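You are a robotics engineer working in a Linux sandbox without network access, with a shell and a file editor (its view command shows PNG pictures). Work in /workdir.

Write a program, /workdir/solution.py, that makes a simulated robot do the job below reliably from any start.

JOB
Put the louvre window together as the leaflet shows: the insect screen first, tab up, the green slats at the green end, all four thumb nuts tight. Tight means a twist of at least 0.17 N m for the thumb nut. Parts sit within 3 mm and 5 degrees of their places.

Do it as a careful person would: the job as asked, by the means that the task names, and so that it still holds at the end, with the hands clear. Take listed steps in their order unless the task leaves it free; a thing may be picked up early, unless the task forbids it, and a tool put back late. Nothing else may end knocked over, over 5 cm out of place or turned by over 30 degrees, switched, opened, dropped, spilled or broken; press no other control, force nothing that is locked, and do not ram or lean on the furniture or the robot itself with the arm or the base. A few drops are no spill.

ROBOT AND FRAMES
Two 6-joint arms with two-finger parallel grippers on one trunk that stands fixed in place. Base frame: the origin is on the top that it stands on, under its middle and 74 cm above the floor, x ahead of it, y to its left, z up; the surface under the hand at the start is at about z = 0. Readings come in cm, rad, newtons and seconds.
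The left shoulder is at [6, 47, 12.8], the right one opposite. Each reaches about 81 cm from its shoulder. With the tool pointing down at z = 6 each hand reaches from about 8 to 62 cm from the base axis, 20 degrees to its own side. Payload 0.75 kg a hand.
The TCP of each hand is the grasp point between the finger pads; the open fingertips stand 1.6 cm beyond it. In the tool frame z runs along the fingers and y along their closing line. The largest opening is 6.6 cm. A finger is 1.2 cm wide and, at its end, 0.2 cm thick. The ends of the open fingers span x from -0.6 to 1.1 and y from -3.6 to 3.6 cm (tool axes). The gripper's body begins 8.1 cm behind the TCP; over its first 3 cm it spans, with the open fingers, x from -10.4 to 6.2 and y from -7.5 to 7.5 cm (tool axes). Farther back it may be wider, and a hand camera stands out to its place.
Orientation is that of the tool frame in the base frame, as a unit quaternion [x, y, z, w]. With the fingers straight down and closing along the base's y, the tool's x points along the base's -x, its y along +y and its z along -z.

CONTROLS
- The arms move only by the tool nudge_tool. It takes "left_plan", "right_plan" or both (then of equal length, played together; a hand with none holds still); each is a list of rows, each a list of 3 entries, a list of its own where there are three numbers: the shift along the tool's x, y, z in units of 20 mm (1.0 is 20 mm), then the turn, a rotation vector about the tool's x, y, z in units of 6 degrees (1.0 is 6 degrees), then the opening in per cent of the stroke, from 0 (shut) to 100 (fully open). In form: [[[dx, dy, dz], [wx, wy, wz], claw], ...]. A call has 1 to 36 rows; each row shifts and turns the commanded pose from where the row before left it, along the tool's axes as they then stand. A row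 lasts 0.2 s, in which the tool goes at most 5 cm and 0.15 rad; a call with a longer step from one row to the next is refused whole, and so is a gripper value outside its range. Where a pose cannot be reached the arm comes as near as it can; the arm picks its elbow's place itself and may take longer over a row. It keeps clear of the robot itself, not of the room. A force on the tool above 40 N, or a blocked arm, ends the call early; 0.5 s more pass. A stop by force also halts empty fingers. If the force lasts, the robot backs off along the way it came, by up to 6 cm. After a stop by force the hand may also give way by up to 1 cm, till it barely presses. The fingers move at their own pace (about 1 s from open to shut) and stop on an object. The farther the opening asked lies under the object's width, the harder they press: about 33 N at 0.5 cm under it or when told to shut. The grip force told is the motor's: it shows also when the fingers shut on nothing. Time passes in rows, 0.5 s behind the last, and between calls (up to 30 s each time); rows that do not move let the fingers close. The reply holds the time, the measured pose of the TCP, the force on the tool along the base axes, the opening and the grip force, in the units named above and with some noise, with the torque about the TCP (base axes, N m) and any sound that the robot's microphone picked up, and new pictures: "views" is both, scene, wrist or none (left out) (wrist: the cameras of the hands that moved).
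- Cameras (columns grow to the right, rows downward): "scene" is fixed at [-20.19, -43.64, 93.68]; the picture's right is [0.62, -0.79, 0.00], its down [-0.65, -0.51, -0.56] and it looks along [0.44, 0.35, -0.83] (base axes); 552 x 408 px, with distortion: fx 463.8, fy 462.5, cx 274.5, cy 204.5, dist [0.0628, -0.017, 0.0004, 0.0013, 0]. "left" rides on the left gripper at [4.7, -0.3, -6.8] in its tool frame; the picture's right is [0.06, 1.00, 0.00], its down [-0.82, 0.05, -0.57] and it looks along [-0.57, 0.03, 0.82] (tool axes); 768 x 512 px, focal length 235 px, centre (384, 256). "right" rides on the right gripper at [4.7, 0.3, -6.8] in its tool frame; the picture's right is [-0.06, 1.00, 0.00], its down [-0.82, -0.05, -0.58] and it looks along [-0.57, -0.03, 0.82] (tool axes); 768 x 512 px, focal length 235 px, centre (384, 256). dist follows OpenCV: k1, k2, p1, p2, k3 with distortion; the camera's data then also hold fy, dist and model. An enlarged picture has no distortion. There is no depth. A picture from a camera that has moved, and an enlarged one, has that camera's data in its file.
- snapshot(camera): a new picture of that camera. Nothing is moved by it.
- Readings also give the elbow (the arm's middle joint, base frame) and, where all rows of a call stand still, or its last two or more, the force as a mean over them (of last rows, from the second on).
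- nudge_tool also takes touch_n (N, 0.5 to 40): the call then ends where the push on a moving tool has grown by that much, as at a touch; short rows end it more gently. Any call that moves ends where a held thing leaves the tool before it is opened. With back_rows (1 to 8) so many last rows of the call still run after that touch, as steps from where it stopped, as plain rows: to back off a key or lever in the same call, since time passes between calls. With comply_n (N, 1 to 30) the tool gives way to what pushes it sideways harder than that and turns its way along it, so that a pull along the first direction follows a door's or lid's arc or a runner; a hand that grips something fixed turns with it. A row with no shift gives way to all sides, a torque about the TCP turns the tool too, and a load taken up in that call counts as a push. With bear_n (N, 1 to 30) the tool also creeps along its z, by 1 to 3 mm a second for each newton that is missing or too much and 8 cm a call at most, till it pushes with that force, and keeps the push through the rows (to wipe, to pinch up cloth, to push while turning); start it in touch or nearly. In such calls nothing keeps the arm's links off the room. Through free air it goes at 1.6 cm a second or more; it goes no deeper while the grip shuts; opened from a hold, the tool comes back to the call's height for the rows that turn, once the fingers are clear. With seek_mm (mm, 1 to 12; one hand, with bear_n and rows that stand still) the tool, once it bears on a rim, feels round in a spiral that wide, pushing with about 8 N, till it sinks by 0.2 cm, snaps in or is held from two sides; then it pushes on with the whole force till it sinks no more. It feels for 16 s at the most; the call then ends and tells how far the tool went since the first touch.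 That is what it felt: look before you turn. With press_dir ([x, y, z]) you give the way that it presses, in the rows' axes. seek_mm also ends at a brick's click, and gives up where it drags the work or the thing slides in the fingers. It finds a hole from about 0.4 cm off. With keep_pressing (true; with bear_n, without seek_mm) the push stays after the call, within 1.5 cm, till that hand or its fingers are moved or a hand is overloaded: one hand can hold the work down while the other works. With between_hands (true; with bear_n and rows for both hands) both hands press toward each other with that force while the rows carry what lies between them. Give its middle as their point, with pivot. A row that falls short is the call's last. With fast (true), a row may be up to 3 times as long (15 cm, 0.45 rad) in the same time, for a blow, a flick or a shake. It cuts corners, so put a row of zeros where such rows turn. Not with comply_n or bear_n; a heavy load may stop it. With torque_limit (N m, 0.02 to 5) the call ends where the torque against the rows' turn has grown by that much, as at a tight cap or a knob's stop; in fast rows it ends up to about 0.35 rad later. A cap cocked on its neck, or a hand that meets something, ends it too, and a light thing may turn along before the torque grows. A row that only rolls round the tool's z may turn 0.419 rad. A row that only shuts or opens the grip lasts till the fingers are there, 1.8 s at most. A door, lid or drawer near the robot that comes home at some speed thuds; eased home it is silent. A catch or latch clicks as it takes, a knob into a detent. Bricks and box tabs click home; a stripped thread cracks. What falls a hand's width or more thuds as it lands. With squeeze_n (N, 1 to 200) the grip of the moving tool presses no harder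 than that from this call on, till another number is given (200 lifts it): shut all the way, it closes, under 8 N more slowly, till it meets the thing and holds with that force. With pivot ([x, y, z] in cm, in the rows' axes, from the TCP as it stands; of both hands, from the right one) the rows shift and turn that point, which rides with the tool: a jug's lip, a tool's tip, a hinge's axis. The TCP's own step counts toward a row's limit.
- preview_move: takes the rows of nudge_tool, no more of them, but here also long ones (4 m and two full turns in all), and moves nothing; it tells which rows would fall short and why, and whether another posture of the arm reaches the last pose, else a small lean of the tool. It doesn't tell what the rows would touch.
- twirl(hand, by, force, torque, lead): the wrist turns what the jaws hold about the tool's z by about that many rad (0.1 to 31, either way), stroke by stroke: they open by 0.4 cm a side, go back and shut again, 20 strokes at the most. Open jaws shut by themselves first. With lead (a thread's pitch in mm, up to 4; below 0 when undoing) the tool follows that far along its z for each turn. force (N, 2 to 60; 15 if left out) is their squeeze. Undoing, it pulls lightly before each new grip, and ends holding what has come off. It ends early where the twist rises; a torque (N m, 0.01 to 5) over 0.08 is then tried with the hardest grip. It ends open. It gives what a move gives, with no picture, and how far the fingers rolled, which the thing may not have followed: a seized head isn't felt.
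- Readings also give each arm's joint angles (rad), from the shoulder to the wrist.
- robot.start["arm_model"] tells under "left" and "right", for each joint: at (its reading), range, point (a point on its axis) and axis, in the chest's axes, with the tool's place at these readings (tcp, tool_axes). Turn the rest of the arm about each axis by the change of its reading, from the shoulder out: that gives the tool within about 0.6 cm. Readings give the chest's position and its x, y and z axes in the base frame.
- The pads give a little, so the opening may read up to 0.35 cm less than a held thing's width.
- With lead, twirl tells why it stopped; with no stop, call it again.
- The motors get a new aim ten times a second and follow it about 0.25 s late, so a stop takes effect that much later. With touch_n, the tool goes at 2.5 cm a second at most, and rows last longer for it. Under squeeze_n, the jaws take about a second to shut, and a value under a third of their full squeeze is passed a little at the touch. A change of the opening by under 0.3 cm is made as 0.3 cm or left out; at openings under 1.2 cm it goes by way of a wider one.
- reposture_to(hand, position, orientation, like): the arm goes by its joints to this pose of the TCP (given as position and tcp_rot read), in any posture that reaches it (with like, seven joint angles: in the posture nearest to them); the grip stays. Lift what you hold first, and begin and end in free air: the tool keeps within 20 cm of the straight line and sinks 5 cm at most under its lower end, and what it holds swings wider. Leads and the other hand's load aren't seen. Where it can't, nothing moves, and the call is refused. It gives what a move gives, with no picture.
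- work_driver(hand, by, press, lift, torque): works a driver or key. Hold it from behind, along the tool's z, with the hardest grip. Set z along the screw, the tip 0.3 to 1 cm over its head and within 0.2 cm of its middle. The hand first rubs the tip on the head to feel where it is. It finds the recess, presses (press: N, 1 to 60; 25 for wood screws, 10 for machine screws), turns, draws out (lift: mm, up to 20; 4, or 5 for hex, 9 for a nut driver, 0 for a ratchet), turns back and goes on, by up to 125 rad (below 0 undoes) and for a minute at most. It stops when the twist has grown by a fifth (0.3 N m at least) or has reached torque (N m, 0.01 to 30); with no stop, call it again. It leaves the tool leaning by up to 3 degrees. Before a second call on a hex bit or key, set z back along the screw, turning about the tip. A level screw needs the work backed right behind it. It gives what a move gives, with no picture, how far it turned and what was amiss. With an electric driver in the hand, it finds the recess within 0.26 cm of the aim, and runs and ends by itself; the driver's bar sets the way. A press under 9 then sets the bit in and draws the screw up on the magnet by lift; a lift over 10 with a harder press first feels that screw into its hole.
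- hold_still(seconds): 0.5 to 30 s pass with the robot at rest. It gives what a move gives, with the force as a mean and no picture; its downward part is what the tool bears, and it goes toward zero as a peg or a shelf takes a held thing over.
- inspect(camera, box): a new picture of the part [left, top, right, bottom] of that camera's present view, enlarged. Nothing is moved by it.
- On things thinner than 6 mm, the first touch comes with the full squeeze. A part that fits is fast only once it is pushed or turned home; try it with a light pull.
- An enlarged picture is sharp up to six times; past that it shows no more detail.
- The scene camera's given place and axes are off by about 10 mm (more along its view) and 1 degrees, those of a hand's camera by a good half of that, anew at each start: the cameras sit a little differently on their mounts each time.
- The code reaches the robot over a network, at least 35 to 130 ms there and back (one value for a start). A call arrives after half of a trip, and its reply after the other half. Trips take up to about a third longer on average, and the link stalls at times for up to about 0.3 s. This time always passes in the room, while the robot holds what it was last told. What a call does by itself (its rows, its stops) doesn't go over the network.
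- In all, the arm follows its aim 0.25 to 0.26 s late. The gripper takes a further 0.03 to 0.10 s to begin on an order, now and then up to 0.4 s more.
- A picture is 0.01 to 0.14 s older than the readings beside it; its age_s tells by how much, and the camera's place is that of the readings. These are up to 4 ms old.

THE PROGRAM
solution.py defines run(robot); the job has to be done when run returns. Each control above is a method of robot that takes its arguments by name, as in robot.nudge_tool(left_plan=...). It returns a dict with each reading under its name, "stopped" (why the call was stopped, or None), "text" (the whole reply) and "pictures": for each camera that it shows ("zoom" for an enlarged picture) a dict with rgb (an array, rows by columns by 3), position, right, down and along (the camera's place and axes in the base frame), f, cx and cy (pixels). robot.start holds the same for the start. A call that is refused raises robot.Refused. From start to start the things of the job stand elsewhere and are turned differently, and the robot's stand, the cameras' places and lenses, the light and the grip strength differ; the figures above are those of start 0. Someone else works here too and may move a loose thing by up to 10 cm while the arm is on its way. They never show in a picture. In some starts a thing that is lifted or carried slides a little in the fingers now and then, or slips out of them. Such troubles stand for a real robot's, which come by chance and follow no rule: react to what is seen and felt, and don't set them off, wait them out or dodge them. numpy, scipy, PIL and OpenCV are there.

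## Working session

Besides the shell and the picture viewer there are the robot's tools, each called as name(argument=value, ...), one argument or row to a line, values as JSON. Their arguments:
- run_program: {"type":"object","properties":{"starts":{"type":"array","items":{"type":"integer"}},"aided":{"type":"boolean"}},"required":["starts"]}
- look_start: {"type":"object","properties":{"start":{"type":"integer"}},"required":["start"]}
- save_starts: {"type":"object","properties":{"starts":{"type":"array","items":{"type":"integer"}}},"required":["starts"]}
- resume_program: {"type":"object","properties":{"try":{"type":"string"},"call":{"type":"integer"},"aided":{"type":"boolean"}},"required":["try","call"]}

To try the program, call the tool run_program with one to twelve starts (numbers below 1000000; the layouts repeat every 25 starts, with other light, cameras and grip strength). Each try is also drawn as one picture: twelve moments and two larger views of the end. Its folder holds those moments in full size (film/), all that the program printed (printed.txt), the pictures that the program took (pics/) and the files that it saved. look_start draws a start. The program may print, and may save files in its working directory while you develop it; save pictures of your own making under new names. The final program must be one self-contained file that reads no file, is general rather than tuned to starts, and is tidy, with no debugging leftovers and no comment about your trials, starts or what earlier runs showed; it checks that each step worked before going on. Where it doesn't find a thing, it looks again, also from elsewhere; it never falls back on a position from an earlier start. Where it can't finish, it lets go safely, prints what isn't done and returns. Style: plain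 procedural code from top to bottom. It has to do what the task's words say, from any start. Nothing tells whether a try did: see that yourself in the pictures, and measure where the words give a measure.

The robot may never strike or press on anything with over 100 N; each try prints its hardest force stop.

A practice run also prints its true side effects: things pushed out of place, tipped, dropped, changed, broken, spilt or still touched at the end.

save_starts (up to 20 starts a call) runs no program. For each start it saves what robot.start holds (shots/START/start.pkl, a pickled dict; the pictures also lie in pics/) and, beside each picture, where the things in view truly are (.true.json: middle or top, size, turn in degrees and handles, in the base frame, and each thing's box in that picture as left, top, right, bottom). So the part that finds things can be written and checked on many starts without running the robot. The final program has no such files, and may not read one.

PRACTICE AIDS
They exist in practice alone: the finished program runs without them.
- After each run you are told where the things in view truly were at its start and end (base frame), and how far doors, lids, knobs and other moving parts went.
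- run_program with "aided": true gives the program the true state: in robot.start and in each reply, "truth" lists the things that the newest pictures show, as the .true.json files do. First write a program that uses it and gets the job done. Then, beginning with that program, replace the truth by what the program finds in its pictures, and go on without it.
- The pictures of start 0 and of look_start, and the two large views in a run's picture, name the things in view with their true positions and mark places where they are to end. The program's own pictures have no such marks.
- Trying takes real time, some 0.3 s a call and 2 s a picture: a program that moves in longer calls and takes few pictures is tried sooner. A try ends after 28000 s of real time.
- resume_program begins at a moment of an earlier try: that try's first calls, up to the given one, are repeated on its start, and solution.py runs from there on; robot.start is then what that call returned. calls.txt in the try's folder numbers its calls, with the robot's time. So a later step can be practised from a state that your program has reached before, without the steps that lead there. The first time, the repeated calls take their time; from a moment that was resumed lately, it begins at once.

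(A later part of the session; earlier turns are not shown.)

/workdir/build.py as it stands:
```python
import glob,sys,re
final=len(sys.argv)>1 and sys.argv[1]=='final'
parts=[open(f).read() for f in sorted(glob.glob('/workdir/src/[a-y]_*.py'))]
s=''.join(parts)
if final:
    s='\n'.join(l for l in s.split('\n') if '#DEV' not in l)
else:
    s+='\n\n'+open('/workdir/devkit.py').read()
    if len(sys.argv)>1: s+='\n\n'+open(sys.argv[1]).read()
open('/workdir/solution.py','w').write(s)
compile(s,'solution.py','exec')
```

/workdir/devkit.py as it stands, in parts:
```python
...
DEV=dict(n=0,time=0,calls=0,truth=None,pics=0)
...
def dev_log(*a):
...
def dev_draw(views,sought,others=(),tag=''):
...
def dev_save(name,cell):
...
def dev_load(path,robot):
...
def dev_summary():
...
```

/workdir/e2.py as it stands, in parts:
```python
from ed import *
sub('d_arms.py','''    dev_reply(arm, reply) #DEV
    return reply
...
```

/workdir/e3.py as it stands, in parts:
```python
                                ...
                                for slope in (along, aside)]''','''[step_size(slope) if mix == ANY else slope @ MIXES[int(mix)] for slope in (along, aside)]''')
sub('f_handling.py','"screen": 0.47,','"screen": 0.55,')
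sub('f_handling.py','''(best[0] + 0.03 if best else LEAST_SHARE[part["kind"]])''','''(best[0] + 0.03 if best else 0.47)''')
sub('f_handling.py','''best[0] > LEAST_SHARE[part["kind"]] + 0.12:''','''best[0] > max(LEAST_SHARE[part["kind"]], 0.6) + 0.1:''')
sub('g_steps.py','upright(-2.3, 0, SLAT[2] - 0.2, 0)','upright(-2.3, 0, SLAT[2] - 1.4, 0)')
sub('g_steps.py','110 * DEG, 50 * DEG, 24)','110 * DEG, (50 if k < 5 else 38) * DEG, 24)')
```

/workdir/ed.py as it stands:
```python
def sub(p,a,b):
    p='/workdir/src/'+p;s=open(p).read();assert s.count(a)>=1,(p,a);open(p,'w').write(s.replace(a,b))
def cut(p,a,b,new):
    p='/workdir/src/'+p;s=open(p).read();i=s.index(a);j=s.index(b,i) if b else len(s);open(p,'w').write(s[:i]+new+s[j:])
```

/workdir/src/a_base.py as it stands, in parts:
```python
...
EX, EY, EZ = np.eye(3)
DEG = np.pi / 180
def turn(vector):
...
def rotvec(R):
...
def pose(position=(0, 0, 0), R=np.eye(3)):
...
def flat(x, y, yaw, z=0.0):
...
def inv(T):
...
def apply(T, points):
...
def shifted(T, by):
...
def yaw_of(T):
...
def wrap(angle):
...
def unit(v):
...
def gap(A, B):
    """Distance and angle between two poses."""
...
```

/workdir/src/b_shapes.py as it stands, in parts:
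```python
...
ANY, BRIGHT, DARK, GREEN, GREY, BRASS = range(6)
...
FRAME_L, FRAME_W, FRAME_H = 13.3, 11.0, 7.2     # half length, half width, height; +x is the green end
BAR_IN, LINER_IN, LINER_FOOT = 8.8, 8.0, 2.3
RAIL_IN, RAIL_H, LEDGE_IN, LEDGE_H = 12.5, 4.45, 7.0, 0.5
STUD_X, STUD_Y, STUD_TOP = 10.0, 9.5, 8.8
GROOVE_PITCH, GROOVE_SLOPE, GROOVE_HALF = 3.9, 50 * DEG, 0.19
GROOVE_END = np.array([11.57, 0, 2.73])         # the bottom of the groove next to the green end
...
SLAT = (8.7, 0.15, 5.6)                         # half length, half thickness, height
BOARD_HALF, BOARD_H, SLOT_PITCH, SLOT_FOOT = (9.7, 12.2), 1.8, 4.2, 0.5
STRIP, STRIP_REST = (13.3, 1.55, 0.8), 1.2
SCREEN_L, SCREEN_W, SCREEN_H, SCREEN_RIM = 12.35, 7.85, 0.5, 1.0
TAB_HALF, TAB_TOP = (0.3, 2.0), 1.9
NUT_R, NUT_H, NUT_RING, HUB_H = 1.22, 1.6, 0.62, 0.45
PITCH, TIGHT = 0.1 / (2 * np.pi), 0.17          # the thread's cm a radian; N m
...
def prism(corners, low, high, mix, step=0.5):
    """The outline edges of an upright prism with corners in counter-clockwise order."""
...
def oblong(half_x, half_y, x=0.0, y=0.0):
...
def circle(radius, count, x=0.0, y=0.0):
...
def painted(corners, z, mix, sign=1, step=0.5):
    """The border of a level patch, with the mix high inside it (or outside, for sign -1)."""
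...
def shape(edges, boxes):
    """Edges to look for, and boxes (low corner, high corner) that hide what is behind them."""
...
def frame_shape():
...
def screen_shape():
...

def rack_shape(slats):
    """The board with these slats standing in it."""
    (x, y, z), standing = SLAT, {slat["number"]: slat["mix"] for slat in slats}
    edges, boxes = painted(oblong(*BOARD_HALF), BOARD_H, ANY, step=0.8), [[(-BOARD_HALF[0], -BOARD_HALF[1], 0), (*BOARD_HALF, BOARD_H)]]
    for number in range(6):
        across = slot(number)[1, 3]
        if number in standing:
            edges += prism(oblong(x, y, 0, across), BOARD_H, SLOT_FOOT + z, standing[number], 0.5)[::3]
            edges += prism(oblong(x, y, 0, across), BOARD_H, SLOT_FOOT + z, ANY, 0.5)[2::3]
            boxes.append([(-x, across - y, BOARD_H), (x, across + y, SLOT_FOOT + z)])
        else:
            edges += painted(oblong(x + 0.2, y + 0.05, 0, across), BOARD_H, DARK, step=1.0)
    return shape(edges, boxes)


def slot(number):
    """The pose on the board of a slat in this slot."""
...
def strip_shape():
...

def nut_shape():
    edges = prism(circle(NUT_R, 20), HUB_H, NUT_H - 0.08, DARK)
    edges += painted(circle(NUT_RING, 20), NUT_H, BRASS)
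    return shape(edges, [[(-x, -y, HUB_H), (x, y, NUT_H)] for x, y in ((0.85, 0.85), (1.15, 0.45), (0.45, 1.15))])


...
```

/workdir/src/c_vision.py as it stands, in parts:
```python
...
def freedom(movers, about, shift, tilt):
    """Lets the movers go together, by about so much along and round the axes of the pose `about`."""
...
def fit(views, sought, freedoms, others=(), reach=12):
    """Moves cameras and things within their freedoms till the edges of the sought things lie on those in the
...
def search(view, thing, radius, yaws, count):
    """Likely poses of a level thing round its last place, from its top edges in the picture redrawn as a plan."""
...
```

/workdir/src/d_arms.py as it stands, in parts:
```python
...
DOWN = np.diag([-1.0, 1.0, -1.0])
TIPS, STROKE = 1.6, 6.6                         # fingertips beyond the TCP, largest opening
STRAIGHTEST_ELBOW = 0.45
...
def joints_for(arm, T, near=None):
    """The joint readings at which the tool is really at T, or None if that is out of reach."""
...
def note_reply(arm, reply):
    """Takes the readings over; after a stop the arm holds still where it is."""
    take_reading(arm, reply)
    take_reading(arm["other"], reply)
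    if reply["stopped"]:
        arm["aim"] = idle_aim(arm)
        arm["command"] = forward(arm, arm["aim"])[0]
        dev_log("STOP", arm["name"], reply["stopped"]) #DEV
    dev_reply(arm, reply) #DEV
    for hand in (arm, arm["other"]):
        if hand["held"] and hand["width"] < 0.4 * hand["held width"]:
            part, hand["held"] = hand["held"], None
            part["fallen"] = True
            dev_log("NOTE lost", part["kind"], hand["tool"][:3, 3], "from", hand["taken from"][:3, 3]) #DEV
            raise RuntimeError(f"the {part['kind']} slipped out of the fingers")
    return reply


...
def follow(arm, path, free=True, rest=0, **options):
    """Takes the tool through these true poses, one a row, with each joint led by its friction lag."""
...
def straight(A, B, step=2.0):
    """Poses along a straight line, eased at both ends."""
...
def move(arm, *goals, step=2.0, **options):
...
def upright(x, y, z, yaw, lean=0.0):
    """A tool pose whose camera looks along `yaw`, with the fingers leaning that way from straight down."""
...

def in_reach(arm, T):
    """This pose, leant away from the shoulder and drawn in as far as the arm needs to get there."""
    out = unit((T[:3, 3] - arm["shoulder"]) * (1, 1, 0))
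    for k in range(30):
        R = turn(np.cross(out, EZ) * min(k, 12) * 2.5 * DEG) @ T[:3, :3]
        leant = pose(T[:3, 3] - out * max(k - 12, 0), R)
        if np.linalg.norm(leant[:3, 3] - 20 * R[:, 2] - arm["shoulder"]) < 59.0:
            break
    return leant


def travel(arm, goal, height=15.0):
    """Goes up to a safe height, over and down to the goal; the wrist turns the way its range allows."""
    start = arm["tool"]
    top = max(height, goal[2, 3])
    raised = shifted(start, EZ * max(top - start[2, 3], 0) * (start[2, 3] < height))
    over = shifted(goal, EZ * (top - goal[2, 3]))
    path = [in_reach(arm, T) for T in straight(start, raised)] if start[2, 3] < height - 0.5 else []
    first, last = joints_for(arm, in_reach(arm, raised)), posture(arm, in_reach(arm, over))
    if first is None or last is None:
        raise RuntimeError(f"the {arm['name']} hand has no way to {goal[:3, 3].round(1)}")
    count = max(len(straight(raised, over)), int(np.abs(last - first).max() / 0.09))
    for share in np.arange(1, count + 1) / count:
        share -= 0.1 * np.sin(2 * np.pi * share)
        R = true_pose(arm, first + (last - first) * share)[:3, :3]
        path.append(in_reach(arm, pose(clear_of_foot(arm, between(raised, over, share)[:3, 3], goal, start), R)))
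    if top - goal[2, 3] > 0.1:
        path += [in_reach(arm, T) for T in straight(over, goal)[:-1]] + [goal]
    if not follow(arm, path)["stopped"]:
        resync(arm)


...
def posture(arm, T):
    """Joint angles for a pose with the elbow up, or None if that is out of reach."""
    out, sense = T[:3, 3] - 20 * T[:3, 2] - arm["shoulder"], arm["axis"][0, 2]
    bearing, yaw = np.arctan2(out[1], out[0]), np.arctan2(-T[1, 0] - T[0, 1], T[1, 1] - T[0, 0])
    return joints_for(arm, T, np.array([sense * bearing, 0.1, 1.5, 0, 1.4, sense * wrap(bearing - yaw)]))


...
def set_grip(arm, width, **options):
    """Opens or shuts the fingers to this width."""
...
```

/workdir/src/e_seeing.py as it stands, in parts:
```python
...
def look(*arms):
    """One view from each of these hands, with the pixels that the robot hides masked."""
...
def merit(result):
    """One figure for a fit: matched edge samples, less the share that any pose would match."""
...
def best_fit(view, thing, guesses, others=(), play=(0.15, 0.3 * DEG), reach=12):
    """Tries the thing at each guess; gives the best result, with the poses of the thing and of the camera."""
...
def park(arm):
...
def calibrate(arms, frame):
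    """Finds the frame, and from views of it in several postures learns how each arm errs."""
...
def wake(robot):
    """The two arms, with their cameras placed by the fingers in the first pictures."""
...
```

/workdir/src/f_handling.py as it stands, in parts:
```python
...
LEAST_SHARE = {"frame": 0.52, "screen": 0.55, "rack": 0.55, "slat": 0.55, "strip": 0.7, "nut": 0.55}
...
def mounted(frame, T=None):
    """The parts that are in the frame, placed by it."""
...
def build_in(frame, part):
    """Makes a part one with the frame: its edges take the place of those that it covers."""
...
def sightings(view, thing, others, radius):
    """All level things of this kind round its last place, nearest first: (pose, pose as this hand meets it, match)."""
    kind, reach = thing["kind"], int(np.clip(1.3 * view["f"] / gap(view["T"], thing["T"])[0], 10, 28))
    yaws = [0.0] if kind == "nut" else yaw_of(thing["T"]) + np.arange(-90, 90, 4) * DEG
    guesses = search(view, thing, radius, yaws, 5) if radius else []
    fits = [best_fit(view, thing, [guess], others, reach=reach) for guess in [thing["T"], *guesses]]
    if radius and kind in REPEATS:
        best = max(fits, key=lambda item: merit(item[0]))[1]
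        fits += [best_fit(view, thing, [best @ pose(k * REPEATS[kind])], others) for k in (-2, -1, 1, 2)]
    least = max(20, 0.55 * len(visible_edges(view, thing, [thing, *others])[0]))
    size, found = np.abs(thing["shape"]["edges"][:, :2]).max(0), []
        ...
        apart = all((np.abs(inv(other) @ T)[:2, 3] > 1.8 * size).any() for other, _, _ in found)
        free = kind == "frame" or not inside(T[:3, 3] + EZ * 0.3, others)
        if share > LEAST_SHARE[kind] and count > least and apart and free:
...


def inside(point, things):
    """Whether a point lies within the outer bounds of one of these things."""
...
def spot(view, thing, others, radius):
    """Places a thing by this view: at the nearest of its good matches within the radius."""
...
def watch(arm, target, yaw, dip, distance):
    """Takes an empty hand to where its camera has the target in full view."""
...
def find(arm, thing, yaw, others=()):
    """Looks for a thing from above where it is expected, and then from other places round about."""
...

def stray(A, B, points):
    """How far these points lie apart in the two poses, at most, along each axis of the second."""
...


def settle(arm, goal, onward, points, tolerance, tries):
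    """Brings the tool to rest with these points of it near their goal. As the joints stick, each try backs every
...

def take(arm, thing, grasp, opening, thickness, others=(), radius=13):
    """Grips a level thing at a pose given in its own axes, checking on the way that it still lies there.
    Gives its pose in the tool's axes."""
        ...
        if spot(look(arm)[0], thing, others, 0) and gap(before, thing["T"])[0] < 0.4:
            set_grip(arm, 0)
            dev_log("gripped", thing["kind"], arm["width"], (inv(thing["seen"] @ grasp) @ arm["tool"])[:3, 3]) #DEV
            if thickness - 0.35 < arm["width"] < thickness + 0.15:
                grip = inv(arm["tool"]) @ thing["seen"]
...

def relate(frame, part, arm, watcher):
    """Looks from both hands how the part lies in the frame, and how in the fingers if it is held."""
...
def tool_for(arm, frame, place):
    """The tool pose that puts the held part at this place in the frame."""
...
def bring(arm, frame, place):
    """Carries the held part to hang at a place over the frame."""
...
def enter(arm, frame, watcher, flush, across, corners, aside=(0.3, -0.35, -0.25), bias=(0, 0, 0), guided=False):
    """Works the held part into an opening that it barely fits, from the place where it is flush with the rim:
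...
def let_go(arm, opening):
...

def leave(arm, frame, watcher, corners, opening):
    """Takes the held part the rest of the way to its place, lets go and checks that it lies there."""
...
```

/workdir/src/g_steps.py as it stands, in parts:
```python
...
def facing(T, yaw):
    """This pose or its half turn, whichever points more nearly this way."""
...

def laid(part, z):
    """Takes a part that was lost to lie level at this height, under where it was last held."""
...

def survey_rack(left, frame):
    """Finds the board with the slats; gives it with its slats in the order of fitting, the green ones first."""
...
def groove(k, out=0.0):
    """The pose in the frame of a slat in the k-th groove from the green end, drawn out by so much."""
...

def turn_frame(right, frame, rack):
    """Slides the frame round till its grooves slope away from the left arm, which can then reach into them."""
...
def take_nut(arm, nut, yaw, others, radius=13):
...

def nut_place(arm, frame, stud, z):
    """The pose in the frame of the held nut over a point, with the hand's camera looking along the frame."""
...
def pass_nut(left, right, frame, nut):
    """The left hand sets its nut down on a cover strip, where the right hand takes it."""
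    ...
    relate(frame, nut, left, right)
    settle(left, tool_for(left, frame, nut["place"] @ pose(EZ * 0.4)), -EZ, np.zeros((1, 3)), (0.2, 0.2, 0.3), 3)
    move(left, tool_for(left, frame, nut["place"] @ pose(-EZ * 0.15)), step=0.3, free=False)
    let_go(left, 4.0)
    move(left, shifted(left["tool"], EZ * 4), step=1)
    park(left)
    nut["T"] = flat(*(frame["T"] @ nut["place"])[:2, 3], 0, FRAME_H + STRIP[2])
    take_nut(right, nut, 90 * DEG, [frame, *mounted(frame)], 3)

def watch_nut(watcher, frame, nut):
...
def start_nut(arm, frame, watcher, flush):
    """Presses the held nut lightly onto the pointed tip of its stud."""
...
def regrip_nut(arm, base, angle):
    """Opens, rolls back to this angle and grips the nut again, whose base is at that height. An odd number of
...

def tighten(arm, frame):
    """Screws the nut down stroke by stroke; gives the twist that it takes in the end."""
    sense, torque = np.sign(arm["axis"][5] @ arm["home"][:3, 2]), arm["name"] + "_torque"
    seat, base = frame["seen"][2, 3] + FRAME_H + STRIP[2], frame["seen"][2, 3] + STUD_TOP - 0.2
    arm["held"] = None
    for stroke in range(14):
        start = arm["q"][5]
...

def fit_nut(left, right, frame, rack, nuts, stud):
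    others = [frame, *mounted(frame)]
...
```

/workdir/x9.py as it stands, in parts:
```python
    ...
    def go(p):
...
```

```bash
cd /workdir && rm -rf src_bak2 && cp -r src src_bak2 && cat > e1.py <<'EOF'
from ed import *
cut('d_arms.py','def in_reach','def travel','''def bearing(arm, point):
    return np.arctan2(*(point - arm["shoulder"])[1::-1])


def in_reach(arm, T):
    """This pose, leant and shifted to or from the shoulder as far as the arm needs to get there."""
    out = (T[:3, 3] - arm["shoulder"]) * (1, 1, 0)
    T, way, out = shifted(T, unit(out) * max(11 - np.linalg.norm(out), 0)), np.sign(np.linalg.norm(out) - 30), unit(out)
    for k in range(30):
        R = turn(np.cross(out, EZ) * way * min(k, 12) * 2.5 * DEG) @ T[:3, :3]
        leant = pose(T[:3, 3] - out * way * max(k - 12, 0), R)
        wrist = leant[:3, 3] - WRIST * R[:, 2] - arm["shoulder"]
        if np.linalg.norm(wrist) < 59.0 and (way > 0 or wrist @ out > 16.5):
            break
    return leant


''')
sub('d_arms.py','''TIPS, STROKE = 1.6, 6.6                         # fingertips beyond the TCP, largest opening''','''TIPS, WRIST, STROKE = 1.6, 20.0, 6.6            # fingertips beyond the TCP, wrist behind it, largest opening''')
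sub('d_arms.py','''    out, sense = T[:3, 3] - 20 * T[:3, 2] - arm["shoulder"], arm["axis"][0, 2]
    bearing, yaw = np.arctan2(out[1], out[0]), np.arctan2(-T[1, 0] - T[0, 1], T[1, 1] - T[0, 0])
    return joints_for(arm, T, np.array([sense * bearing, 0.1, 1.5, 0, 1.4, sense * wrap(bearing - yaw)]))''','''    swing, sense = bearing(arm, T[:3, 3] - WRIST * T[:3, 2]), arm["axis"][0, 2]
    yaw = np.arctan2(-T[1, 0] - T[0, 1], T[1, 1] - T[0, 0])
    return joints_for(arm, T, np.array([sense * swing, 0.1, 1.5, 0, 1.4, sense * wrap(swing - yaw)]))''')
sub('d_arms.py','''            part["fallen"] = True
''','')
cut('f_handling.py','def take(','def relate','''def take(arm, thing, grasp, opening, thickness, others=(), radius=4, squeeze=200):
    """Grips a thing at a pose given in its own axes, checking on the way that it still lies there.
    Gives its pose in the tool's axes."""
    tips = np.array([(0, side * opening / 2, TIPS) for side in (1, -1)])
    for _ in range(4):
        before, arm["opening"] = thing["T"], opening / STROKE * 100
        travel(arm, thing["T"] @ grasp @ pose(-EZ * 5))
        if not spot(look(arm)[0], thing, others, radius) or gap(before, thing["T"])[0] > 3:
            raise RuntimeError(f"the {thing['kind']} is no longer where it was")
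        if gap(before, thing["T"])[0] > 1.5:
            continue
        settle(arm, thing["seen"] @ grasp, (thing["seen"] @ grasp)[:3, 2], tips, (0.1, 0.15, 0.12), 4)
        before = thing["T"]
        there = spot(look(arm)[0], thing, others, 0) and gap(before, thing["T"])[0] < 0.4
        if there and gap(arm["tool"], thing["seen"] @ grasp)[0] < 0.7:
            set_grip(arm, 0, squeeze_n=squeeze)
            dev_log("gripped", thing["kind"], arm["width"], (inv(thing["seen"] @ grasp) @ arm["tool"])[:3, 3]) #DEV
            if thickness - 0.35 < arm["width"] < thickness + 0.15:
                grip = inv(arm["tool"]) @ thing["seen"]
                return shifted(grip, EY * (inv(grasp) - grip)[1, 3])
            set_grip(arm, opening)
        dev_log("NOTE take again", thing["kind"], there, gap(arm["tool"], thing["seen"] @ grasp)) #DEV
        back_off(arm, 5)
    raise RuntimeError(f"the {thing['kind']} could not be gripped")


def back_off(arm, distance):
    move(arm, in_reach(arm, arm["tool"] @ pose(-EZ * distance)), step=1, free=False)


def hold(arm, part, grip):
    arm.update({"held": part, "grip": grip, "held width": arm["width"]})
    part["handled"] = True


def lift(arm, part, grip):
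    hold(arm, part, grip)
    part["taken from"] = arm["tool"] @ grip
    move(arm, shifted(arm["tool"], EZ * 2.5), step=0.6, free=False)


def set_down(arm, T, opening):
    """Lowers the held part till it rests at this pose, and lets go."""
    goal = T @ inv(arm["grip"])
    settle(arm, shifted(goal, EZ * 0.4), -EZ, arm["grip"][None, :3, 3], (0.2, 0.2, 0.3), 3)
    move(arm, shifted(goal, -EZ * 0.15), step=0.3, free=False)
    let_go(arm, opening)


''')
sub('d_arms.py','''hand["taken from"][:3, 3]''','''part["taken from"][:3, 3]''')
sub('b_shapes.py','''def nut_shape():
    edges = prism(circle(NUT_R, 20), HUB_H, NUT_H - 0.08, DARK)
    edges += painted(circle(NUT_RING, 20), NUT_H, BRASS)
    return shape(edges, [[(-x, -y, HUB_H), (x, y, NUT_H)] for x, y in ((0.85, 0.85), (1.15, 0.45), (0.45, 1.15))])
''','''def nut_shape(upside_down=False):
    low, high = (0.08, NUT_H - HUB_H) if upside_down else (HUB_H, NUT_H - 0.08)
    edges = prism(circle(NUT_R, 20), low, high, DARK)
    edges += prism(circle(NUT_RING, 20), high, NUT_H, BRASS) if upside_down else painted(circle(NUT_RING, 20), NUT_H, BRASS)
    return shape(edges, [[(-x, -y, low), (x, y, high + 0.08)] for x, y in ((0.85, 0.85), (1.15, 0.45), (0.45, 1.15))])
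''')
EOF
python3 e1.py && ls runs/035_start*/o/*drop* | head -50; cat runs/035_start8/printed.txt | head -40
```

```text
runs/035_start2/o/0072_9drop.jpg
runs/035_start2/o/0072_9drop.pkl
runs/035_start2/o/0089_2drop.jpg
runs/035_start2/o/0089_2drop.pkl
runs/035_start2/o/0107_5drop.jpg
runs/035_start2/o/0107_5drop.pkl
runs/035_start2/o/0124_8drop.jpg
runs/035_start2/o/0124_8drop.pkl
runs/035_start2/o/0146_1drop.jpg
runs/035_start2/o/0146_1drop.pkl
runs/035_start2/o/0166_4drop.jpg
runs/035_start2/o/0166_4drop.pkl
runs/035_start5/o/0065_7drop.jpg
runs/035_start5/o/0065_7drop.pkl
runs/035_start5/o/0082_0drop.jpg
runs/035_start5/o/0082_0drop.pkl
runs/035_start5/o/0099_3drop.jpg
runs/035_start5/o/0099_3drop.pkl
runs/035_start5/o/0117_6drop.jpg
runs/035_start5/o/0117_6drop.pkl
runs/035_start5/o/0138_9drop.jpg
runs/035_start5/o/0138_9drop.pkl
runs/035_start5/o/0158_2drop.jpg
runs/035_start5/o/0158_2drop.pkl
runs/035_start8/o/0071_9drop.jpg
runs/035_start8/o/0071_9drop.pkl
runs/035_start8/o/0090_2drop.jpg
runs/035_start8/o/0090_2drop.pkl
runs/035_start8/o/0108_5drop.jpg
runs/035_start8/o/0108_5drop.pkl
runs/035_start8/o/0125_8drop.jpg
runs/035_start8/o/0125_8drop.pkl
runs/035_start8/o/0147_1drop.jpg
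runs/035_start8/o/0147_1drop.pkl
runs/035_start8/o/0167_4drop.jpg
runs/035_start8/o/0167_4drop.pkl
runs/035_start9/o/0072_9drop.jpg
runs/035_start9/o/0072_9drop.pkl
runs/035_start9/o/0089_2drop.jpg
runs/035_start9/o/0089_2drop.pkl
runs/035_start9/o/0106_5drop.jpg
runs/035_start9/o/0106_5drop.pkl
runs/035_start9/o/0182_0drop.jpg
runs/035_start9/o/0182_0drop.pkl
runs/035_start9/o/0202_3drop.jpg
runs/035_start9/o/0202_3drop.pkl
nut 2.6 [20.  35.4] [19.7, 35.6, 0.8] -55.0 0 [0.0, 1.6]
nut 5.8 [45.2 27.7] [44.9, 27.6, 0.8] -106.0 0 [0.0, 1.6]
nut 4.5 [50.5 34.6] [50.2, 34.4, 0.8] 93.0 0 [0.0, 1.6]
nut 5.5 [ 6.8 22.3] [6.6, 22.7, 0.8] -17.0 0 [0.0, 1.6]
slat 3.3 [33.7 20. ] [33.5, 20.0, 3.3] -97.0 4 [0.5, 6.1]
slat 5.1 [21.1 21.4] [20.8, 21.6, 3.3] -97.0 0 [0.5, 6.1]
```

```bash
cd /workdir && cat > e2.py <<'EOF'
from ed import *
sub('b_shapes.py','''def rack_shape(slats):''','''def lying_slat_shape(mix):
    x, y, z = SLAT[0], SLAT[2] / 2, 2 * SLAT[1]
    return shape(prism(oblong(x, y), 0, z, mix, 0.4), [[(-x, -y, 0), (x, y, z)]])


def rack_shape(slats):''')
sub('b_shapes.py','''BOARD_HALF, BOARD_H,''','''LYING = pose((0, SLAT[2] / 2, SLAT[1]), turn(EX * 90 * DEG))     # a slat's pose in the axes of one that lies flat
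BOARD_HALF, BOARD_H,''')
sub('f_handling.py','''free = kind == "frame" or not inside(''','''free = kind == "frame" or not radius or not inside(''')
sub('f_handling.py','''def stray(''','''def locate(arm, thing, others, places, heights, guesses=()):
    """Finds how a thing lies, level or not, that may have fallen near one of these places."""
    for place in places:
        centre, views, best = np.append(place[:2], 2.0), [], ((0.0, 0), None)
        for swing in (-35, 35):
            watch(arm, centre, bearing(arm, centre) + swing * DEG, 62 * DEG, 30)
            views += look(arm)
        level = [T for view in views for z in heights
                 for T in search(view, dict(thing, T=flat(*centre[:2], 0, z)), 18, np.arange(-90, 90, 4) * DEG, 3)]
        for guess in [*guesses, *level]:
            eyes, trial = [dict(view) for view in views], dict(thing, T=guess)
            for reach, play in ((16, 1.0), (6, 0.5)):
                freedoms = [freedom([trial], trial["T"], 0.7 * play, np.array([10, 4, 3]) * DEG * play)]
                freedoms += [freedom([eye], eye["tool"], 0.1 * play, 0.2 * DEG * play) for eye in eyes]
                result = fit(eyes, [trial], freedoms, others, reach)[0]
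            dev_log("  locate", result, trial["T"][:3, 3], rotvec(trial["T"][:3, :3]) / DEG, "from", guess[:3, 3]) #DEV
            if result[1] > 50 and merit(result) > merit(best[0]):
                best = (result, trial["T"])
        dev_draw(views, [dict(thing, T=best[1])] if best[1] is not None else [], others, "loc") #DEV
        if best[0][0] > LEAST_SHARE[thing["kind"]]:
            thing["T"] = best[1]
            dev_log("NOTE located", thing["kind"], best[0], best[1][:3, 3], rotvec(best[1][:3, :3]) / DEG) #DEV
            return
    raise RuntimeError(f"the {thing['kind']} was not found")


def stray(''')
sub('f_handling.py','''            set_grip(arm, 0, squeeze_n=squeeze)
            dev_log("gripped", thing["kind"], arm["width"], (inv(thing["seen"] @ grasp) @ arm["tool"])[:3, 3]) #DEV
            if thickness - 0.35 < arm["width"] < thickness + 0.15:
                grip = inv(arm["tool"]) @ thing["seen"]
                return shifted(grip, EY * (inv(grasp) - grip)[1, 3])
            set_grip(arm, opening)
''','''            dev_log("gripped", thing["kind"], (inv(thing["seen"] @ grasp) @ arm["tool"])[:3, 3]) #DEV
            if shut_on(arm, thickness, squeeze):
                grip = inv(arm["tool"]) @ thing["seen"]
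                return shifted(grip, EY * (inv(grasp) - grip)[1, 3])
            set_grip(arm, opening)
''')
sub('f_handling.py','''def take(arm,''','''def shut_on(arm, thickness, squeeze=200):
    """Shuts the fingers; tells whether they hold something of this thickness."""
    set_grip(arm, 0, squeeze_n=squeeze)
    dev_log("  width", arm["width"]) #DEV
    return max(thickness - 0.35, 0.4 * thickness) < arm["width"] < thickness + 0.15


def take(arm,''')
sub('f_handling.py','''    part["handled"] = True
''','')
sub('f_handling.py','''def relate(''','''def hand_over(giver, taker, grasp, thickness):
    """The other hand takes the held part in the air, at a pose given in the part's own axes."""
    part, taker["opening"] = giver["held"], 55.0
    goal = part["T"] @ grasp
    travel(taker, goal @ pose(-EZ * 7))
    settle(taker, goal, goal[:3, 2], np.zeros((1, 3)), (0.2, 0.15, 0.2), 3)
    if not shut_on(taker, thickness):
        raise RuntimeError(f"the {part['kind']} could not be handed over")
    grip = inv(taker["tool"]) @ part["T"]
    let_go(giver, min(giver["width"] + 2, STROKE))
    hold(taker, part, shifted(grip, EY * (inv(grasp) - grip)[1, 3]))
    back_off(giver, 7)


def relate(''')
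cut('f_handling.py','def leave(',None,'''def in_place(frame, part, place, corners):
    """Counts the part as built in if this pose in the frame is its place."""
    dev_log("left", part["kind"], stray(place, part["place"], corners)) #DEV
    if (stray(place, part["place"], corners) < (0.8, 0.8, 0.35)).all():
        if part["kind"] == "strip":
            part["place"] = flat(*place[:2, 3], yaw_of(place), FRAME_H)
        build_in(frame, part)
        return True
    return False


def leave(arm, frame, watcher, corners, opening):
    """Takes the held part the rest of the way to its place, lets go and checks that it lies there."""
    part = arm["held"]
    for push in (0, 0.2, 0.4):
        move(arm, tool_for(arm, frame, part["place"] @ pose(-EZ * push)), step=0.7, free=False)
        let_go(arm, opening)
        move(arm, shifted(arm["tool"], 6 * (frame["seen"] @ part["place"])[:3, 2]), step=1)
        if in_place(frame, part, relate(frame, part, arm, watcher), corners):
            return
        move(arm, part["T"] @ inv(arm["grip"]), step=1)
        if not shut_on(arm, arm["held width"] + 0.15):
            break
        hold(arm, part, inv(arm["tool"]) @ part["T"])
    raise RuntimeError(f"the {part['kind']} does not go home")
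''')

cut('g_steps.py','def laid(','def survey_rack','''def trail(part):
    """The places round which a lost part is looked for: where it was taken, and where it was last held."""
    first, last = part.get("taken from", part["T"])[:3, 3], part["T"][:3, 3]
    return [first, last, (first + last) / 2 + EX * 6, (first + last) / 2 - EX * 6]


def fit_screen(left, right, frame, screen, again):
    screen["place"] = inv(frame["T"]) @ facing(frame["T"], 0) @ pose(EZ * LEDGE_H)
    corners, heading = np.array([(x, y, 0) for x, y in oblong(SCREEN_L, SCREEN_W)]), yaw_of(screen["place"])
    if not right["held"]:
        if again:
            locate(right, screen, [frame], trail(screen), (0, 4, FRAME_H), [frame["T"] @ screen["place"]])
        else:
            find(right, screen, 90 * DEG, [frame])
        screen["T"] = facing(screen["T"], yaw_of(frame["T"] @ screen["place"]))
        if in_place(frame, screen, inv(frame["T"]) @ screen["T"], corners):
            return
        grasp = upright(0, 0, TIPS + 0.85, 90 * DEG)
        lift(right, screen, take(right, screen, grasp, 3.5, 2 * TAB_HALF[0], [frame], 0 if again else 4))
    bring(right, frame, flat(0, 0, heading, STUD_TOP + 1.5))
    watch(left, frame["T"][:3, 3] + EZ * 6, -70 * DEG, 42 * DEG, 35)
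    relate(frame, screen, right, left)
    enter(right, frame, left, flat(0, 0, heading, FRAME_H), EY, corners)
    enter(right, frame, left, flat(0, 0, heading, RAIL_H), EX, corners, guided=True)
    leave(right, frame, left, corners, 3.0)


''')
cut('g_steps.py','def turn_frame','def nut_place','''def turn_frame(left, right, frame, rack, again):
    """Slides the frame round till its grooves slope away from the left arm, which can then reach into them."""
    edge = apply(rack["T"], [(x, y, 0) for x, y in oblong(*BOARD_HALF)])[:, 1].min()
    goal = flat(25, min(edge - FRAME_L - 1.8, -4), -90 * DEG)
    side = -np.sign(frame["T"][1, 1] + 0.3 * frame["T"][0, 1])
    grip = take(right, frame, upright(0, side * STUD_Y, FRAME_H - 0.4, np.pi), 5.5, FRAME_W - LINER_IN)
    stages = [right["tool"] @ grip, goal]
    if gap(*stages)[1] > 20 * DEG:
        stages[1:1] = [flat(25, edge - 22, yaw) for yaw in (yaw_of(frame["T"]), yaw_of(goal))]
    follow(right, [T @ inv(grip) for A, B in zip(stages, stages[1:]) for T in straight(A, B, 1.0)], free=False)
    let_go(right, 5.5)
    back_off(right, 7)
    frame["T"] = goal
    find(right, frame, 90 * DEG)
    dev_log("turned", frame["T"][:2, 3], yaw_of(frame["T"]) / DEG, "goal", goal[:2, 3]) #DEV
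    if gap(frame["T"], goal)[0] > 1.5 or gap(frame["T"], goal)[1] > 8 * DEG:
        raise RuntimeError("the frame could not be turned")


def slat_grasp():
    return upright(-2.3, 0, SLAT[2] - 1.4, 0)


def locate_slat(left, frame, rack, slat, others):
    """Finds a slat that may have fallen: in its slot or its groove, leaning on a neighbour, or lying down."""
    home = rack["T"] @ slot(slat["number"])
    leaning = [home @ pose((0, side * foot, BOARD_H - SLOT_FOOT), turn(-EX * side * lean * DEG))
               for side in (1, -1) for foot, lean in ((-1.2, 68), (0, 52), (1.2, 33))]
    lying = {"kind": "slat", "shape": lying_slat_shape(slat["mix"])}
    locate(left, lying, others, trail(slat), (0, 1, BOARD_H, SLOT_FOOT + SLAT[2], FRAME_H),
           [T @ inv(LYING) for T in (home, frame["T"] @ slat["place"], *leaning)])
    slat["T"] = lying["T"] @ LYING
    return lying


def raise_slat(left, rack, slat):
    """Reaches under the end of a slat that leans on its neighbour, and shuts the fingers to stand it in its slot."""
    home = rack["T"] @ slot(slat["number"])
    place = inv(home) @ slat["T"]
    side, end = np.sign(place[1, 2]), place[0, 3] - SLAT[0]

    def tool(depth, across, height, swing):
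        return home @ upright(end + depth, side * across, BOARD_H - SLOT_FOOT + height, swing, 48 * DEG) @ pose(-EZ * TIPS)

    swing = next((s for s in np.arange(0, -25, -5) * DEG if gap(tool(-2, 0, 0, s) @ pose(-EZ * WRIST), pose(left["shoulder"]))[0] > 19), -25 * DEG)
    depth = 0.6 + 2.3 * side * np.sin(swing)
    left["opening"] = 4.6 / STROKE * 100
    travel(left, tool(depth - 2.5, 0.6, 4, swing))
    settle(left, tool(depth, 0.6, 0.65, swing), home[:3, 0], np.array([(0, 0, TIPS)]), (0.1, 0.15, 0.1), 4)
    dev_draw(look(left), [slat], [], "raise") #DEV
    left["opening"] = 2.0 / STROKE * 100
    move(left, tool(0.9, 0, 0.8, swing), step=0.15, free=False)
    set_grip(left, 0.5)
    dev_draw(look(left), [slat], [], "raise") #DEV
    move(left, *[tool(0.9, across, 0.8, swing) for across in (0.3, -0.3, 0)], step=0.2, free=False)
    set_grip(left, 3.0)
    back_off(left, 6)


def pick_up_slat(left, right, slat, lying, others):
    """Takes a lying slat by its edges; the right hand holds it and turns it while the left one changes its grip."""
    lying["T"] = facing(lying["T"], bearing(left, lying["T"][:3, 3]))
    lift(left, slat, take(left, lying, upright(0, 0, TIPS - 0.05, 0), STROKE, SLAT[2], others, 0, 12) @ LYING)
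    meeting = flat(28, 12, -90 * DEG, 24) @ pose(R=turn(-EY * 30 * DEG))
    travel(left, meeting @ LYING @ inv(left["grip"]))
    hand_over(left, right, upright(SLAT[0] - 0.6, 0, SLAT[2] / 2, np.pi, 90 * DEG), 2 * SLAT[1])
    move(right, meeting @ pose(-EZ * SLAT[2] / 2) @ inv(right["grip"]))
    hand_over(right, left, slat_grasp(), 2 * SLAT[1])
    park(right)


def fit_slat(left, right, frame, rack, k, again):
    slat, ends = rack["slats"][k], np.array([(e * SLAT[0], 0, 0) for e in (1, -1)])
    others = [frame, *mounted(frame)]
    if again and not left["held"]:
        rack["shape"], slat["T"] = rack_shape(rack["slats"][k + 1:]), slat.get("T", rack["T"])
        find(left, rack, -60 * DEG, others)
        lying = locate_slat(left, frame, rack, slat, [rack, *others])
        if in_place(frame, slat, inv(frame["T"]) @ slat["T"], ends + EZ * SLAT[2]):
            return
        if abs(lying["T"][2, 2]) > np.cos(30 * DEG):
            pick_up_slat(left, right, slat, lying, [rack, *others])
        elif gap(slat["T"], rack["T"] @ slot(slat["number"]))[0] > 0.9 or slat["T"][2, 2] < np.cos(15 * DEG):
            raise_slat(left, rack, slat)
            raise RuntimeError("a slat had fallen over")
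    if not left["held"]:
        rack["shape"], stand = rack_shape(rack["slats"][k:]), slot(slat["number"])
        lift(left, slat, take(left, rack, stand @ slat_grasp(), 2.4, 2 * SLAT[1], others) @ stand)
    bring(left, frame, groove(k, 9))
    watch(right, apply(frame["T"], groove(k, 8.6)[:3, 3] + EZ * 2), 110 * DEG, (50 if k < 5 else 38) * DEG, 24)
    relate(frame, slat, left, right)
    mouth = (FRAME_H - GROOVE_END[2]) / np.sin(GROOVE_SLOPE)
    enter(left, frame, right, groove(k, mouth), EX, ends, bias=(0, 0.12, 0))
    leave(left, frame, right, ends + EZ * SLAT[2], 1.5)


def fit_strip(left, right, frame, strip, side, again):
    strip["place"], flush = [flat(0, side * STUD_Y, np.pi, z) for z in (FRAME_H, STUD_TOP)]
    holes, others = np.array([(e * STUD_X, 0, 0) for e in (1, -1)]), [frame, *mounted(frame)]
    if not right["held"]:
        if again:
            locate(right, strip, others, trail(strip), (0, STRIP_REST, 4, FRAME_H + 0.5))
        else:
            find(right, strip, 45 * DEG, others)
        if in_place(frame, strip, facing(inv(frame["T"]) @ strip["T"], np.pi), holes):
            return
        strip["T"] = facing(strip["T"], 30 * DEG)
        lift(right, strip, take(right, strip, upright(-2.2, 0, TIPS + 0.05, 0), 4.0, 2 * STRIP[1], (), 0 if again else 4))
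    bring(right, frame, flush @ pose(EZ * 2))
    watch(left, apply(frame["T"], (-2, side * STUD_Y, STUD_TOP)), (-50 if side > 0 else -115) * DEG, 42 * DEG, 28)
    relate(frame, strip, right, left)
    enter(right, frame, left, flush, EX, holes, aside=(-0.1, 0.1, 0))
    leave(right, frame, left, holes, 4.0)
    park(left)


def nuts_in_sight(left, centre, others, dip, distance):
    """The loose nuts round a place, on the table, the board or a cover strip; the nearest comes first."""
    watch(left, centre, bearing(left, centre), dip, distance)
    view, nuts = look(left)[0], []
    for z in (0, BOARD_H, FRAME_H + STRIP[2]):
        for T, _, _ in sightings(view, {"kind": "nut", "shape": nut_shape(), "T": flat(*centre[:2], 0, z)}, others, 20):
            if z == 0 or inside(T[:3, 3] - EZ * 0.3, others):
                ways = [{"kind": "nut", "shape": nut_shape(over), "T": T, "upside down": over} for over in (False, True)]
                fits = [best_fit(view, way, [T], others) for way in ways]
                over = int(fits[1][0][0] > fits[0][0][0] + 0.05)
                dev_log("  nut", distance, T[:3, 3], [item[0] for item in fits], "OVER" if over else "") #DEV
                nuts.append(dict(ways[over], T=fits[over][1]))
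    return sorted(nuts, key=lambda nut: np.linalg.norm(nut["T"][:3, 3] - centre))


def find_nuts(left, rack, others, places):
    """Looks at these places and round the board till it sees a loose nut; gives it and its neighbours."""
    around = rack["T"][:3, 3] + [(x, y, 0) for x, y in ((3, 15), (20, 8), (-16, 8), (-8, 17), (13, 17), (-22, -2), (20, -3))]
    for centre in [*places, *np.maximum(around, (8, -60, 0))]:
        for nut in nuts_in_sight(left, np.append(centre[:2], 0), others, 72 * DEG, 32):
            nuts = nuts_in_sight(left, nut["T"][:3, 3], others, 52 * DEG, 22)
            if nuts and gap(nuts[0]["T"], nut["T"])[0] < 3:
                return nuts
    raise RuntimeError("a thumb nut was not found")


def nut_yaw(arm, frame, rack, nuts):
    """The way to turn the hand over the first nut so that the fingers have the most room."""
    def beside(thing, half, points):
        outside = np.maximum(np.abs(apply(inv(thing["T"]), points)[:, :2]) - half, 0)
        return np.linalg.norm(outside, axis=1).min() if T[2, 3] < 1 else 9

    def room(yaw):
        tips = apply(T @ flat(0, 0, yaw), [(0, 2.3, 0), (0, -2.3, 0)])
        hand = apply(T @ flat(0, 0, yaw), [(0, 4.5, 0), (0, -4.5, 0), (-6, 0, 0)])
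        near = [np.linalg.norm(tips - other["T"][:3, 3], axis=1).min() - NUT_R for other in nuts[1:]]
        return min(beside(rack, BOARD_HALF, tips), beside(frame, (FRAME_L, FRAME_W), hand), *near, 2.5) - 0.3 * abs(yaw - ahead)

    T = nuts[0]["T"]
    ahead = bearing(arm, T[:3, 3])
    return max(ahead + np.arange(-90, 91, 15) * DEG, key=room)


def nut_grasp(yaw, lean=0.0, height=0.95):
    return upright(0, 0, height, yaw, lean) @ pose(-EZ)


def turn_nut_over(arm, nut, stand):
    """Rolls a nut that lies upside down between the open fingers onto its rim, and then onto its hub."""
    for middle, grip_height, next_middle in ((0.6, 0.9, NUT_R), (NUT_R, NUT_R, 0.98)):
        grasp, rest = stand @ nut_grasp(0, -37 * DEG, grip_height), stand @ pose(EZ * next_middle, turn(-EY * 85 * DEG))
        move(arm, shifted(arm["tool"], EZ), shifted(grasp, EZ))
        settle(arm, grasp, -EZ, EZ[None], (0.15, 0.2, 0.15), 4)
        if not shut_on(arm, 2 * NUT_R):
            raise RuntimeError("a thumb nut could not be turned over")
        hold(arm, nut, inv(arm["tool"]) @ stand @ pose(EZ * middle))
        move(arm, shifted(arm["tool"], EZ * 1.2), shifted(rest @ inv(arm["grip"]), EZ * 1.2))
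        set_down(arm, rest, 4.4)


def fetch_nut(left, frame, rack, nut):
    """Takes a loose nut from straight above. One that lies upside down, or so near the arm's foot that the hand
    has to lean, is first stood in the middle of the board."""
    others, stand = [frame, rack, *mounted(frame)], flat(*rack["T"][:2, 3], 0, BOARD_H)
    places = trail(nut)[:2] if "T" in nut else []
    for _ in range(4):
        nuts = find_nuts(left, rack, others, places)
        nut.update(nuts[0])
        cramped = max(16.8 - np.linalg.norm((nut["T"][:3, 3] - left["shoulder"])[:2]), 0)
        yaw = bearing(left, nut["T"][:3, 3]) if cramped else nut_yaw(left, frame, rack, nuts)
        lean = -np.arcsin((cramped + 1) / WRIST) if cramped else 0.0
        lift(left, nut, take(left, nut, nut_grasp(yaw, lean), 4.0, 2 * NUT_R, others))
        if not cramped and not nut["upside down"]:
            return
        dev_log("NOTE to the board", nut["taken from"][:2, 3], lean / DEG, nut["upside down"]) #DEV
        travel(left, shifted(stand @ flat(0, 0, -yaw) @ inv(left["grip"]), EZ * 2))
        set_down(left, stand @ flat(0, 0, -yaw), 4.4)
        if nut["upside down"]:
            turn_nut_over(left, nut, stand)
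        back_off(left, 5)
        places = [stand[:3, 3]]
    raise RuntimeError("no thumb nut could be taken upright")


''')
sub('g_steps.py','''    settle(left, tool_for(left, frame, nut["place"] @ pose(EZ * 0.4)), -EZ, np.zeros((1, 3)), (0.2, 0.2, 0.3), 3)
    move(left, tool_for(left, frame, nut["place"] @ pose(-EZ * 0.15)), step=0.3, free=False)
    let_go(left, 4.0)
    move(left, shifted(left["tool"], EZ * 4), step=1)
''','''    set_down(left, frame["seen"] @ nut["place"], 4.0)
    back_off(left, 4)
''')
sub('g_steps.py','''    take_nut(right, nut, 90 * DEG, [frame, *mounted(frame)], 3)''','''    lift(right, nut, take(right, nut, nut_grasp(90 * DEG), 4.0, 2 * NUT_R, [frame, *mounted(frame)], 3))''')
sub('g_steps.py','''    set_grip(arm, 0)
    return arm["width"] > 2 * NUT_R - 0.25
''','''    return shut_on(arm, 2 * NUT_R)
''')
sub('g_steps.py','''def tighten(arm, frame):
    """Screws the nut down stroke by stroke; gives the twist that it takes in the end."""''','''def tighten(arm, frame, base):
    """Screws the nut down stroke by stroke from this height; gives the twist that it takes in the end."""''')
sub('g_steps.py','''    seat, base = frame["seen"][2, 3] + FRAME_H + STRIP[2], frame["seen"][2, 3] + STUD_TOP - 0.2
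    arm["held"] = None
''','''    seat, arm["held"] = frame["seen"][2, 3] + FRAME_H + STRIP[2], None
''')
cut('g_steps.py','def fit_nut',None,'''def fit_nut(left, right, frame, rack, nut, stud, again):
    if not left["held"] and not right["held"]:
        fetch_nut(left, frame, rack, nut)
    target = apply(frame["T"], (*stud, 0))
    arm, watcher = sorted((left, right), key=lambda hand: np.linalg.norm(target - hand["shoulder"]))
    if right["held"]:
        arm, watcher = right, left
    elif arm is right:
        pass_nut(left, right, frame, nut)
    nut["place"], flush = [nut_place(arm, frame, stud, z) for z in (FRAME_H + STRIP[2], STUD_TOP)]
    bring(arm, frame, flush @ pose(EZ * 3))
    watch_nut(watcher, frame, nut)
    relate(frame, nut, arm, watcher)
    start_nut(arm, frame, watcher, flush)
    base = frame["seen"][2, 3] + STUD_TOP - 0.2
    for _ in range(3):
        twist_reached = tighten(arm, frame, base)
        let_go(arm, 4.0)
        nut["T"] = flat(*arm["tool"][:2, 3], 0, frame["seen"][2, 3] + FRAME_H + STRIP[2])
        frame["seen"] = shifted(frame["seen"], (nut["T"] - frame["seen"] @ nut["place"])[:3, 3])
        back_off(arm, 3)
        place = relate(frame, nut, arm, watcher)
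        dev_log("nut done", twist_reached, (place - nut["place"])[:3, 3]) #DEV
        if twist_reached > 1.3 * TIGHT and gap(place, nut["place"])[0] < 0.3:
            build_in(frame, nut)
            frame["T"] = flat(*frame["seen"][:2, 3], yaw_of(frame["seen"]))
            return park(right)
        base = nut["T"][2, 3]
        move(arm, pose(nut["T"][:3, 3] + EZ * (TIPS + 0.4), arm["tool"][:3, :3]), step=0.5)
        if not regrip_nut(arm, base, 0.0):
            break
    raise RuntimeError("a thumb nut is not tight")
''')
open('/workdir/src/h_run.py','w').write('''

# ---------------------------------------------------------------- the job

def stand_clear(arms):
    """Draws both hands back from the work and parks them; what they hold they keep."""
    for arm in sorted(arms, key=lambda hand: hand["held"] is not None):
        if not arm["held"]:
            set_grip(arm, min(arm["width"] + 1.5, STROKE))
        if arm["tool"][2, 3] < 15 or arm["other"]["held"]:
            back_off(arm, 7)
        park(arm)


def persist(step, left, right, frame, *things):
    """Does a step; where it goes wrong, looks where the frame is and begins it anew."""
    for tries in range(6):
        try:
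            if tries:
                stand_clear((left, right))
                looker = left if right["held"] else right
                find(looker, frame, -looker["side"] * 80 * DEG)
                park(looker)
            return step(left, right, frame, *things, again=tries > 0)
        except RuntimeError as trouble:
            last = trouble
            dev_log("NOTE retry", trouble) #DEV
    raise last


def give_up(arms):
    """Puts what the hands hold back where it was taken, and parks them."""
    stand_clear(arms)
    for arm in arms:
        if arm["held"]:
            T = arm["held"]["taken from"]
            travel(arm, shifted(T @ inv(arm["grip"]), EZ * 3))
            set_down(arm, T, min(arm["width"] + 1.5, STROKE))
            back_off(arm, 7)
            park(arm)


def run(robot):
    left, right = arms = wake(robot)
    frame = {"kind": "frame", "shape": frame_shape(), "T": flat(31, -5, 0), "parts": []}
    undone = ["the insect screen", "the slats", "the cover strips", "the thumb nuts"]
    cell = {"arms": arms, "frame": frame} #DEV
    try:
        calibrate(arms, frame)
        dev_save("cal", cell) #DEV
        rack = survey_rack(left, frame)
        cell["rack"] = rack #DEV
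        park(left)

        screen = {"kind": "screen", "shape": screen_shape(), "T": flat(*frame["T"][:2, 3] - (0, 23), 0)}
        persist(fit_screen, left, right, frame, screen)
        park(left)
        undone.pop(0)
        dev_save("screen", cell) #DEV

        persist(turn_frame, left, right, frame, rack)
        park(right)
        for k in range(6):
            dev_save(f"slat{k}", cell) #DEV
            persist(fit_slat, left, right, frame, rack, k)
        park(left)
        undone.pop(0)

        for side in (1, -1):
            dev_save(f"strip{side}", cell) #DEV
            strip = {"kind": "strip", "shape": strip_shape(), "T": flat(36, frame["T"][1, 3] - 36, 0, STRIP_REST)}
            persist(fit_strip, left, right, frame, strip, side)
        park(right)
        undone.pop(0)

        rack["shape"] = rack_shape([])
        for stud in ((-STUD_X, STUD_Y), (STUD_X, -STUD_Y), (STUD_X, STUD_Y), (-STUD_X, -STUD_Y)):
            dev_save(f"nut{len(frame['parts']) - 9}", cell) #DEV
            persist(fit_nut, left, right, frame, rack, {}, stud)
        undone.pop(0)
        park(left)
        print("The louvre window is together.")
    except (RuntimeError, robot.Refused) as trouble:
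        print(f"Stopped, as {trouble}. Not done: {', '.join(undone) or 'parking the hands'}.")
        dev_log("FAILED", trouble) #DEV
        try:
            give_up(arms)
        except (RuntimeError, robot.Refused) as trouble:
            print(f"The hands could not be cleared, as {trouble}.")
    dev_summary() #DEV
''')
EOF
python3 e2.py && python3 build.py && grep -E "SAVED" runs/034_start7/log.txt | tr '\n' ';'; grep -E "SAVED" runs/034_start9/log.txt | tr '\n' ';'; grep -E "SAVED" runs/034_start5/log.txt | tr '\n' ';'
```

```text
  45  103.8 SAVED cal;  80  170.3 SAVED screen;  99  215.0 SAVED slat0; 122  261.2 SAVED slat1; 147  310.2 SAVED slat2; 169  350.8 SAVED slat3; 191  392.0 SAVED slat4; 213  432.9 SAVED slat5; 237  480.0 SAVED strip1; 265  534.4 SAVED strip-1; 295  598.1 SAVED strips; 304  611.4 SAVED nut0; 378  766.2 SAVED nut1; 474  963.7 SAVED nut2; 571 1168.6 SAVED nut3;  42  101.3 SAVED cal;  85  186.5 SAVED screen; 103  229.2 SAVED slat0; 127  280.3 SAVED slat1; 150  326.8 SAVED slat2; 172  369.7 SAVED slat3; 197  420.6 SAVED slat4; 221  469.4 SAVED slat5; 247  525.0 SAVED strip1; 275  579.0 SAVED strip-1; 304  641.9 SAVED strips; 313  656.2 SAVED nut0; 387  812.0 SAVED nut1; 482 1014.9 SAVED nut2; 575 1210.5 SAVED nut3;  42   99.9 SAVED cal;  78  169.3 SAVED screen;  95  208.6 SAVED slat0; 118  255.7 SAVED slat1; 141  300.6 SAVED slat2; 165  347.2 SAVED slat3; 188  391.4 SAVED slat4; 210  433.2 SAVED slat5; 235  484.7 SAVED strip1; 262  536.4 SAVED strip-1; 291  599.7 SAVED strips; 294  602.8 SAVED nut0; 372  766.0 SAVED nut1; 468  969.2 SAVED nut2; 560 1163.1 SAVED nut3;
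```

```bash
cd /workdir && cat > x10.py <<'EOF'
def nut_truth():
    return [(t['centre'],t['tilt']) for t in DEV['truth'] if 'nut' in t['name'] and t['centre'][2]<5]
def run(robot):
    cell=dev_load('/workdir/runs/034_start7/state_strips.pkl',robot)
    (left,right),frame,rack=cell['arms'],cell['frame'],cell['rack']
    rack["shape"] = rack_shape([])
    try:
        for k,stud in enumerate(((-STUD_X, STUD_Y), (STUD_X, -STUD_Y), (STUD_X, STUD_Y), (-STUD_X, -STUD_Y))):
            nut={}
            if k in (0,2):
                fetch_nut(left,frame,rack,nut)
                stand=flat(*rack["T"][:2, 3], 0, BOARD_H)
                g=upright(*stand[:2,3],BOARD_H+1.95,0)
                travel(left,shifted(g,EZ*2)); set_down(left,g@left['grip'],4.4)
                turn_nut_over(left,nut,stand)
                back_off(left,6); look(left); print('staged',nut_truth())
                fetch_nut(left,frame,rack,nut); look(left); print('held',nut_truth())
            persist(fit_nut, left, right, frame, rack, nut, stud)
    except RuntimeError as e: print('ERR',e)
    dev_summary()
EOF
python3 build.py x10.py
```

```text
(no output)
```

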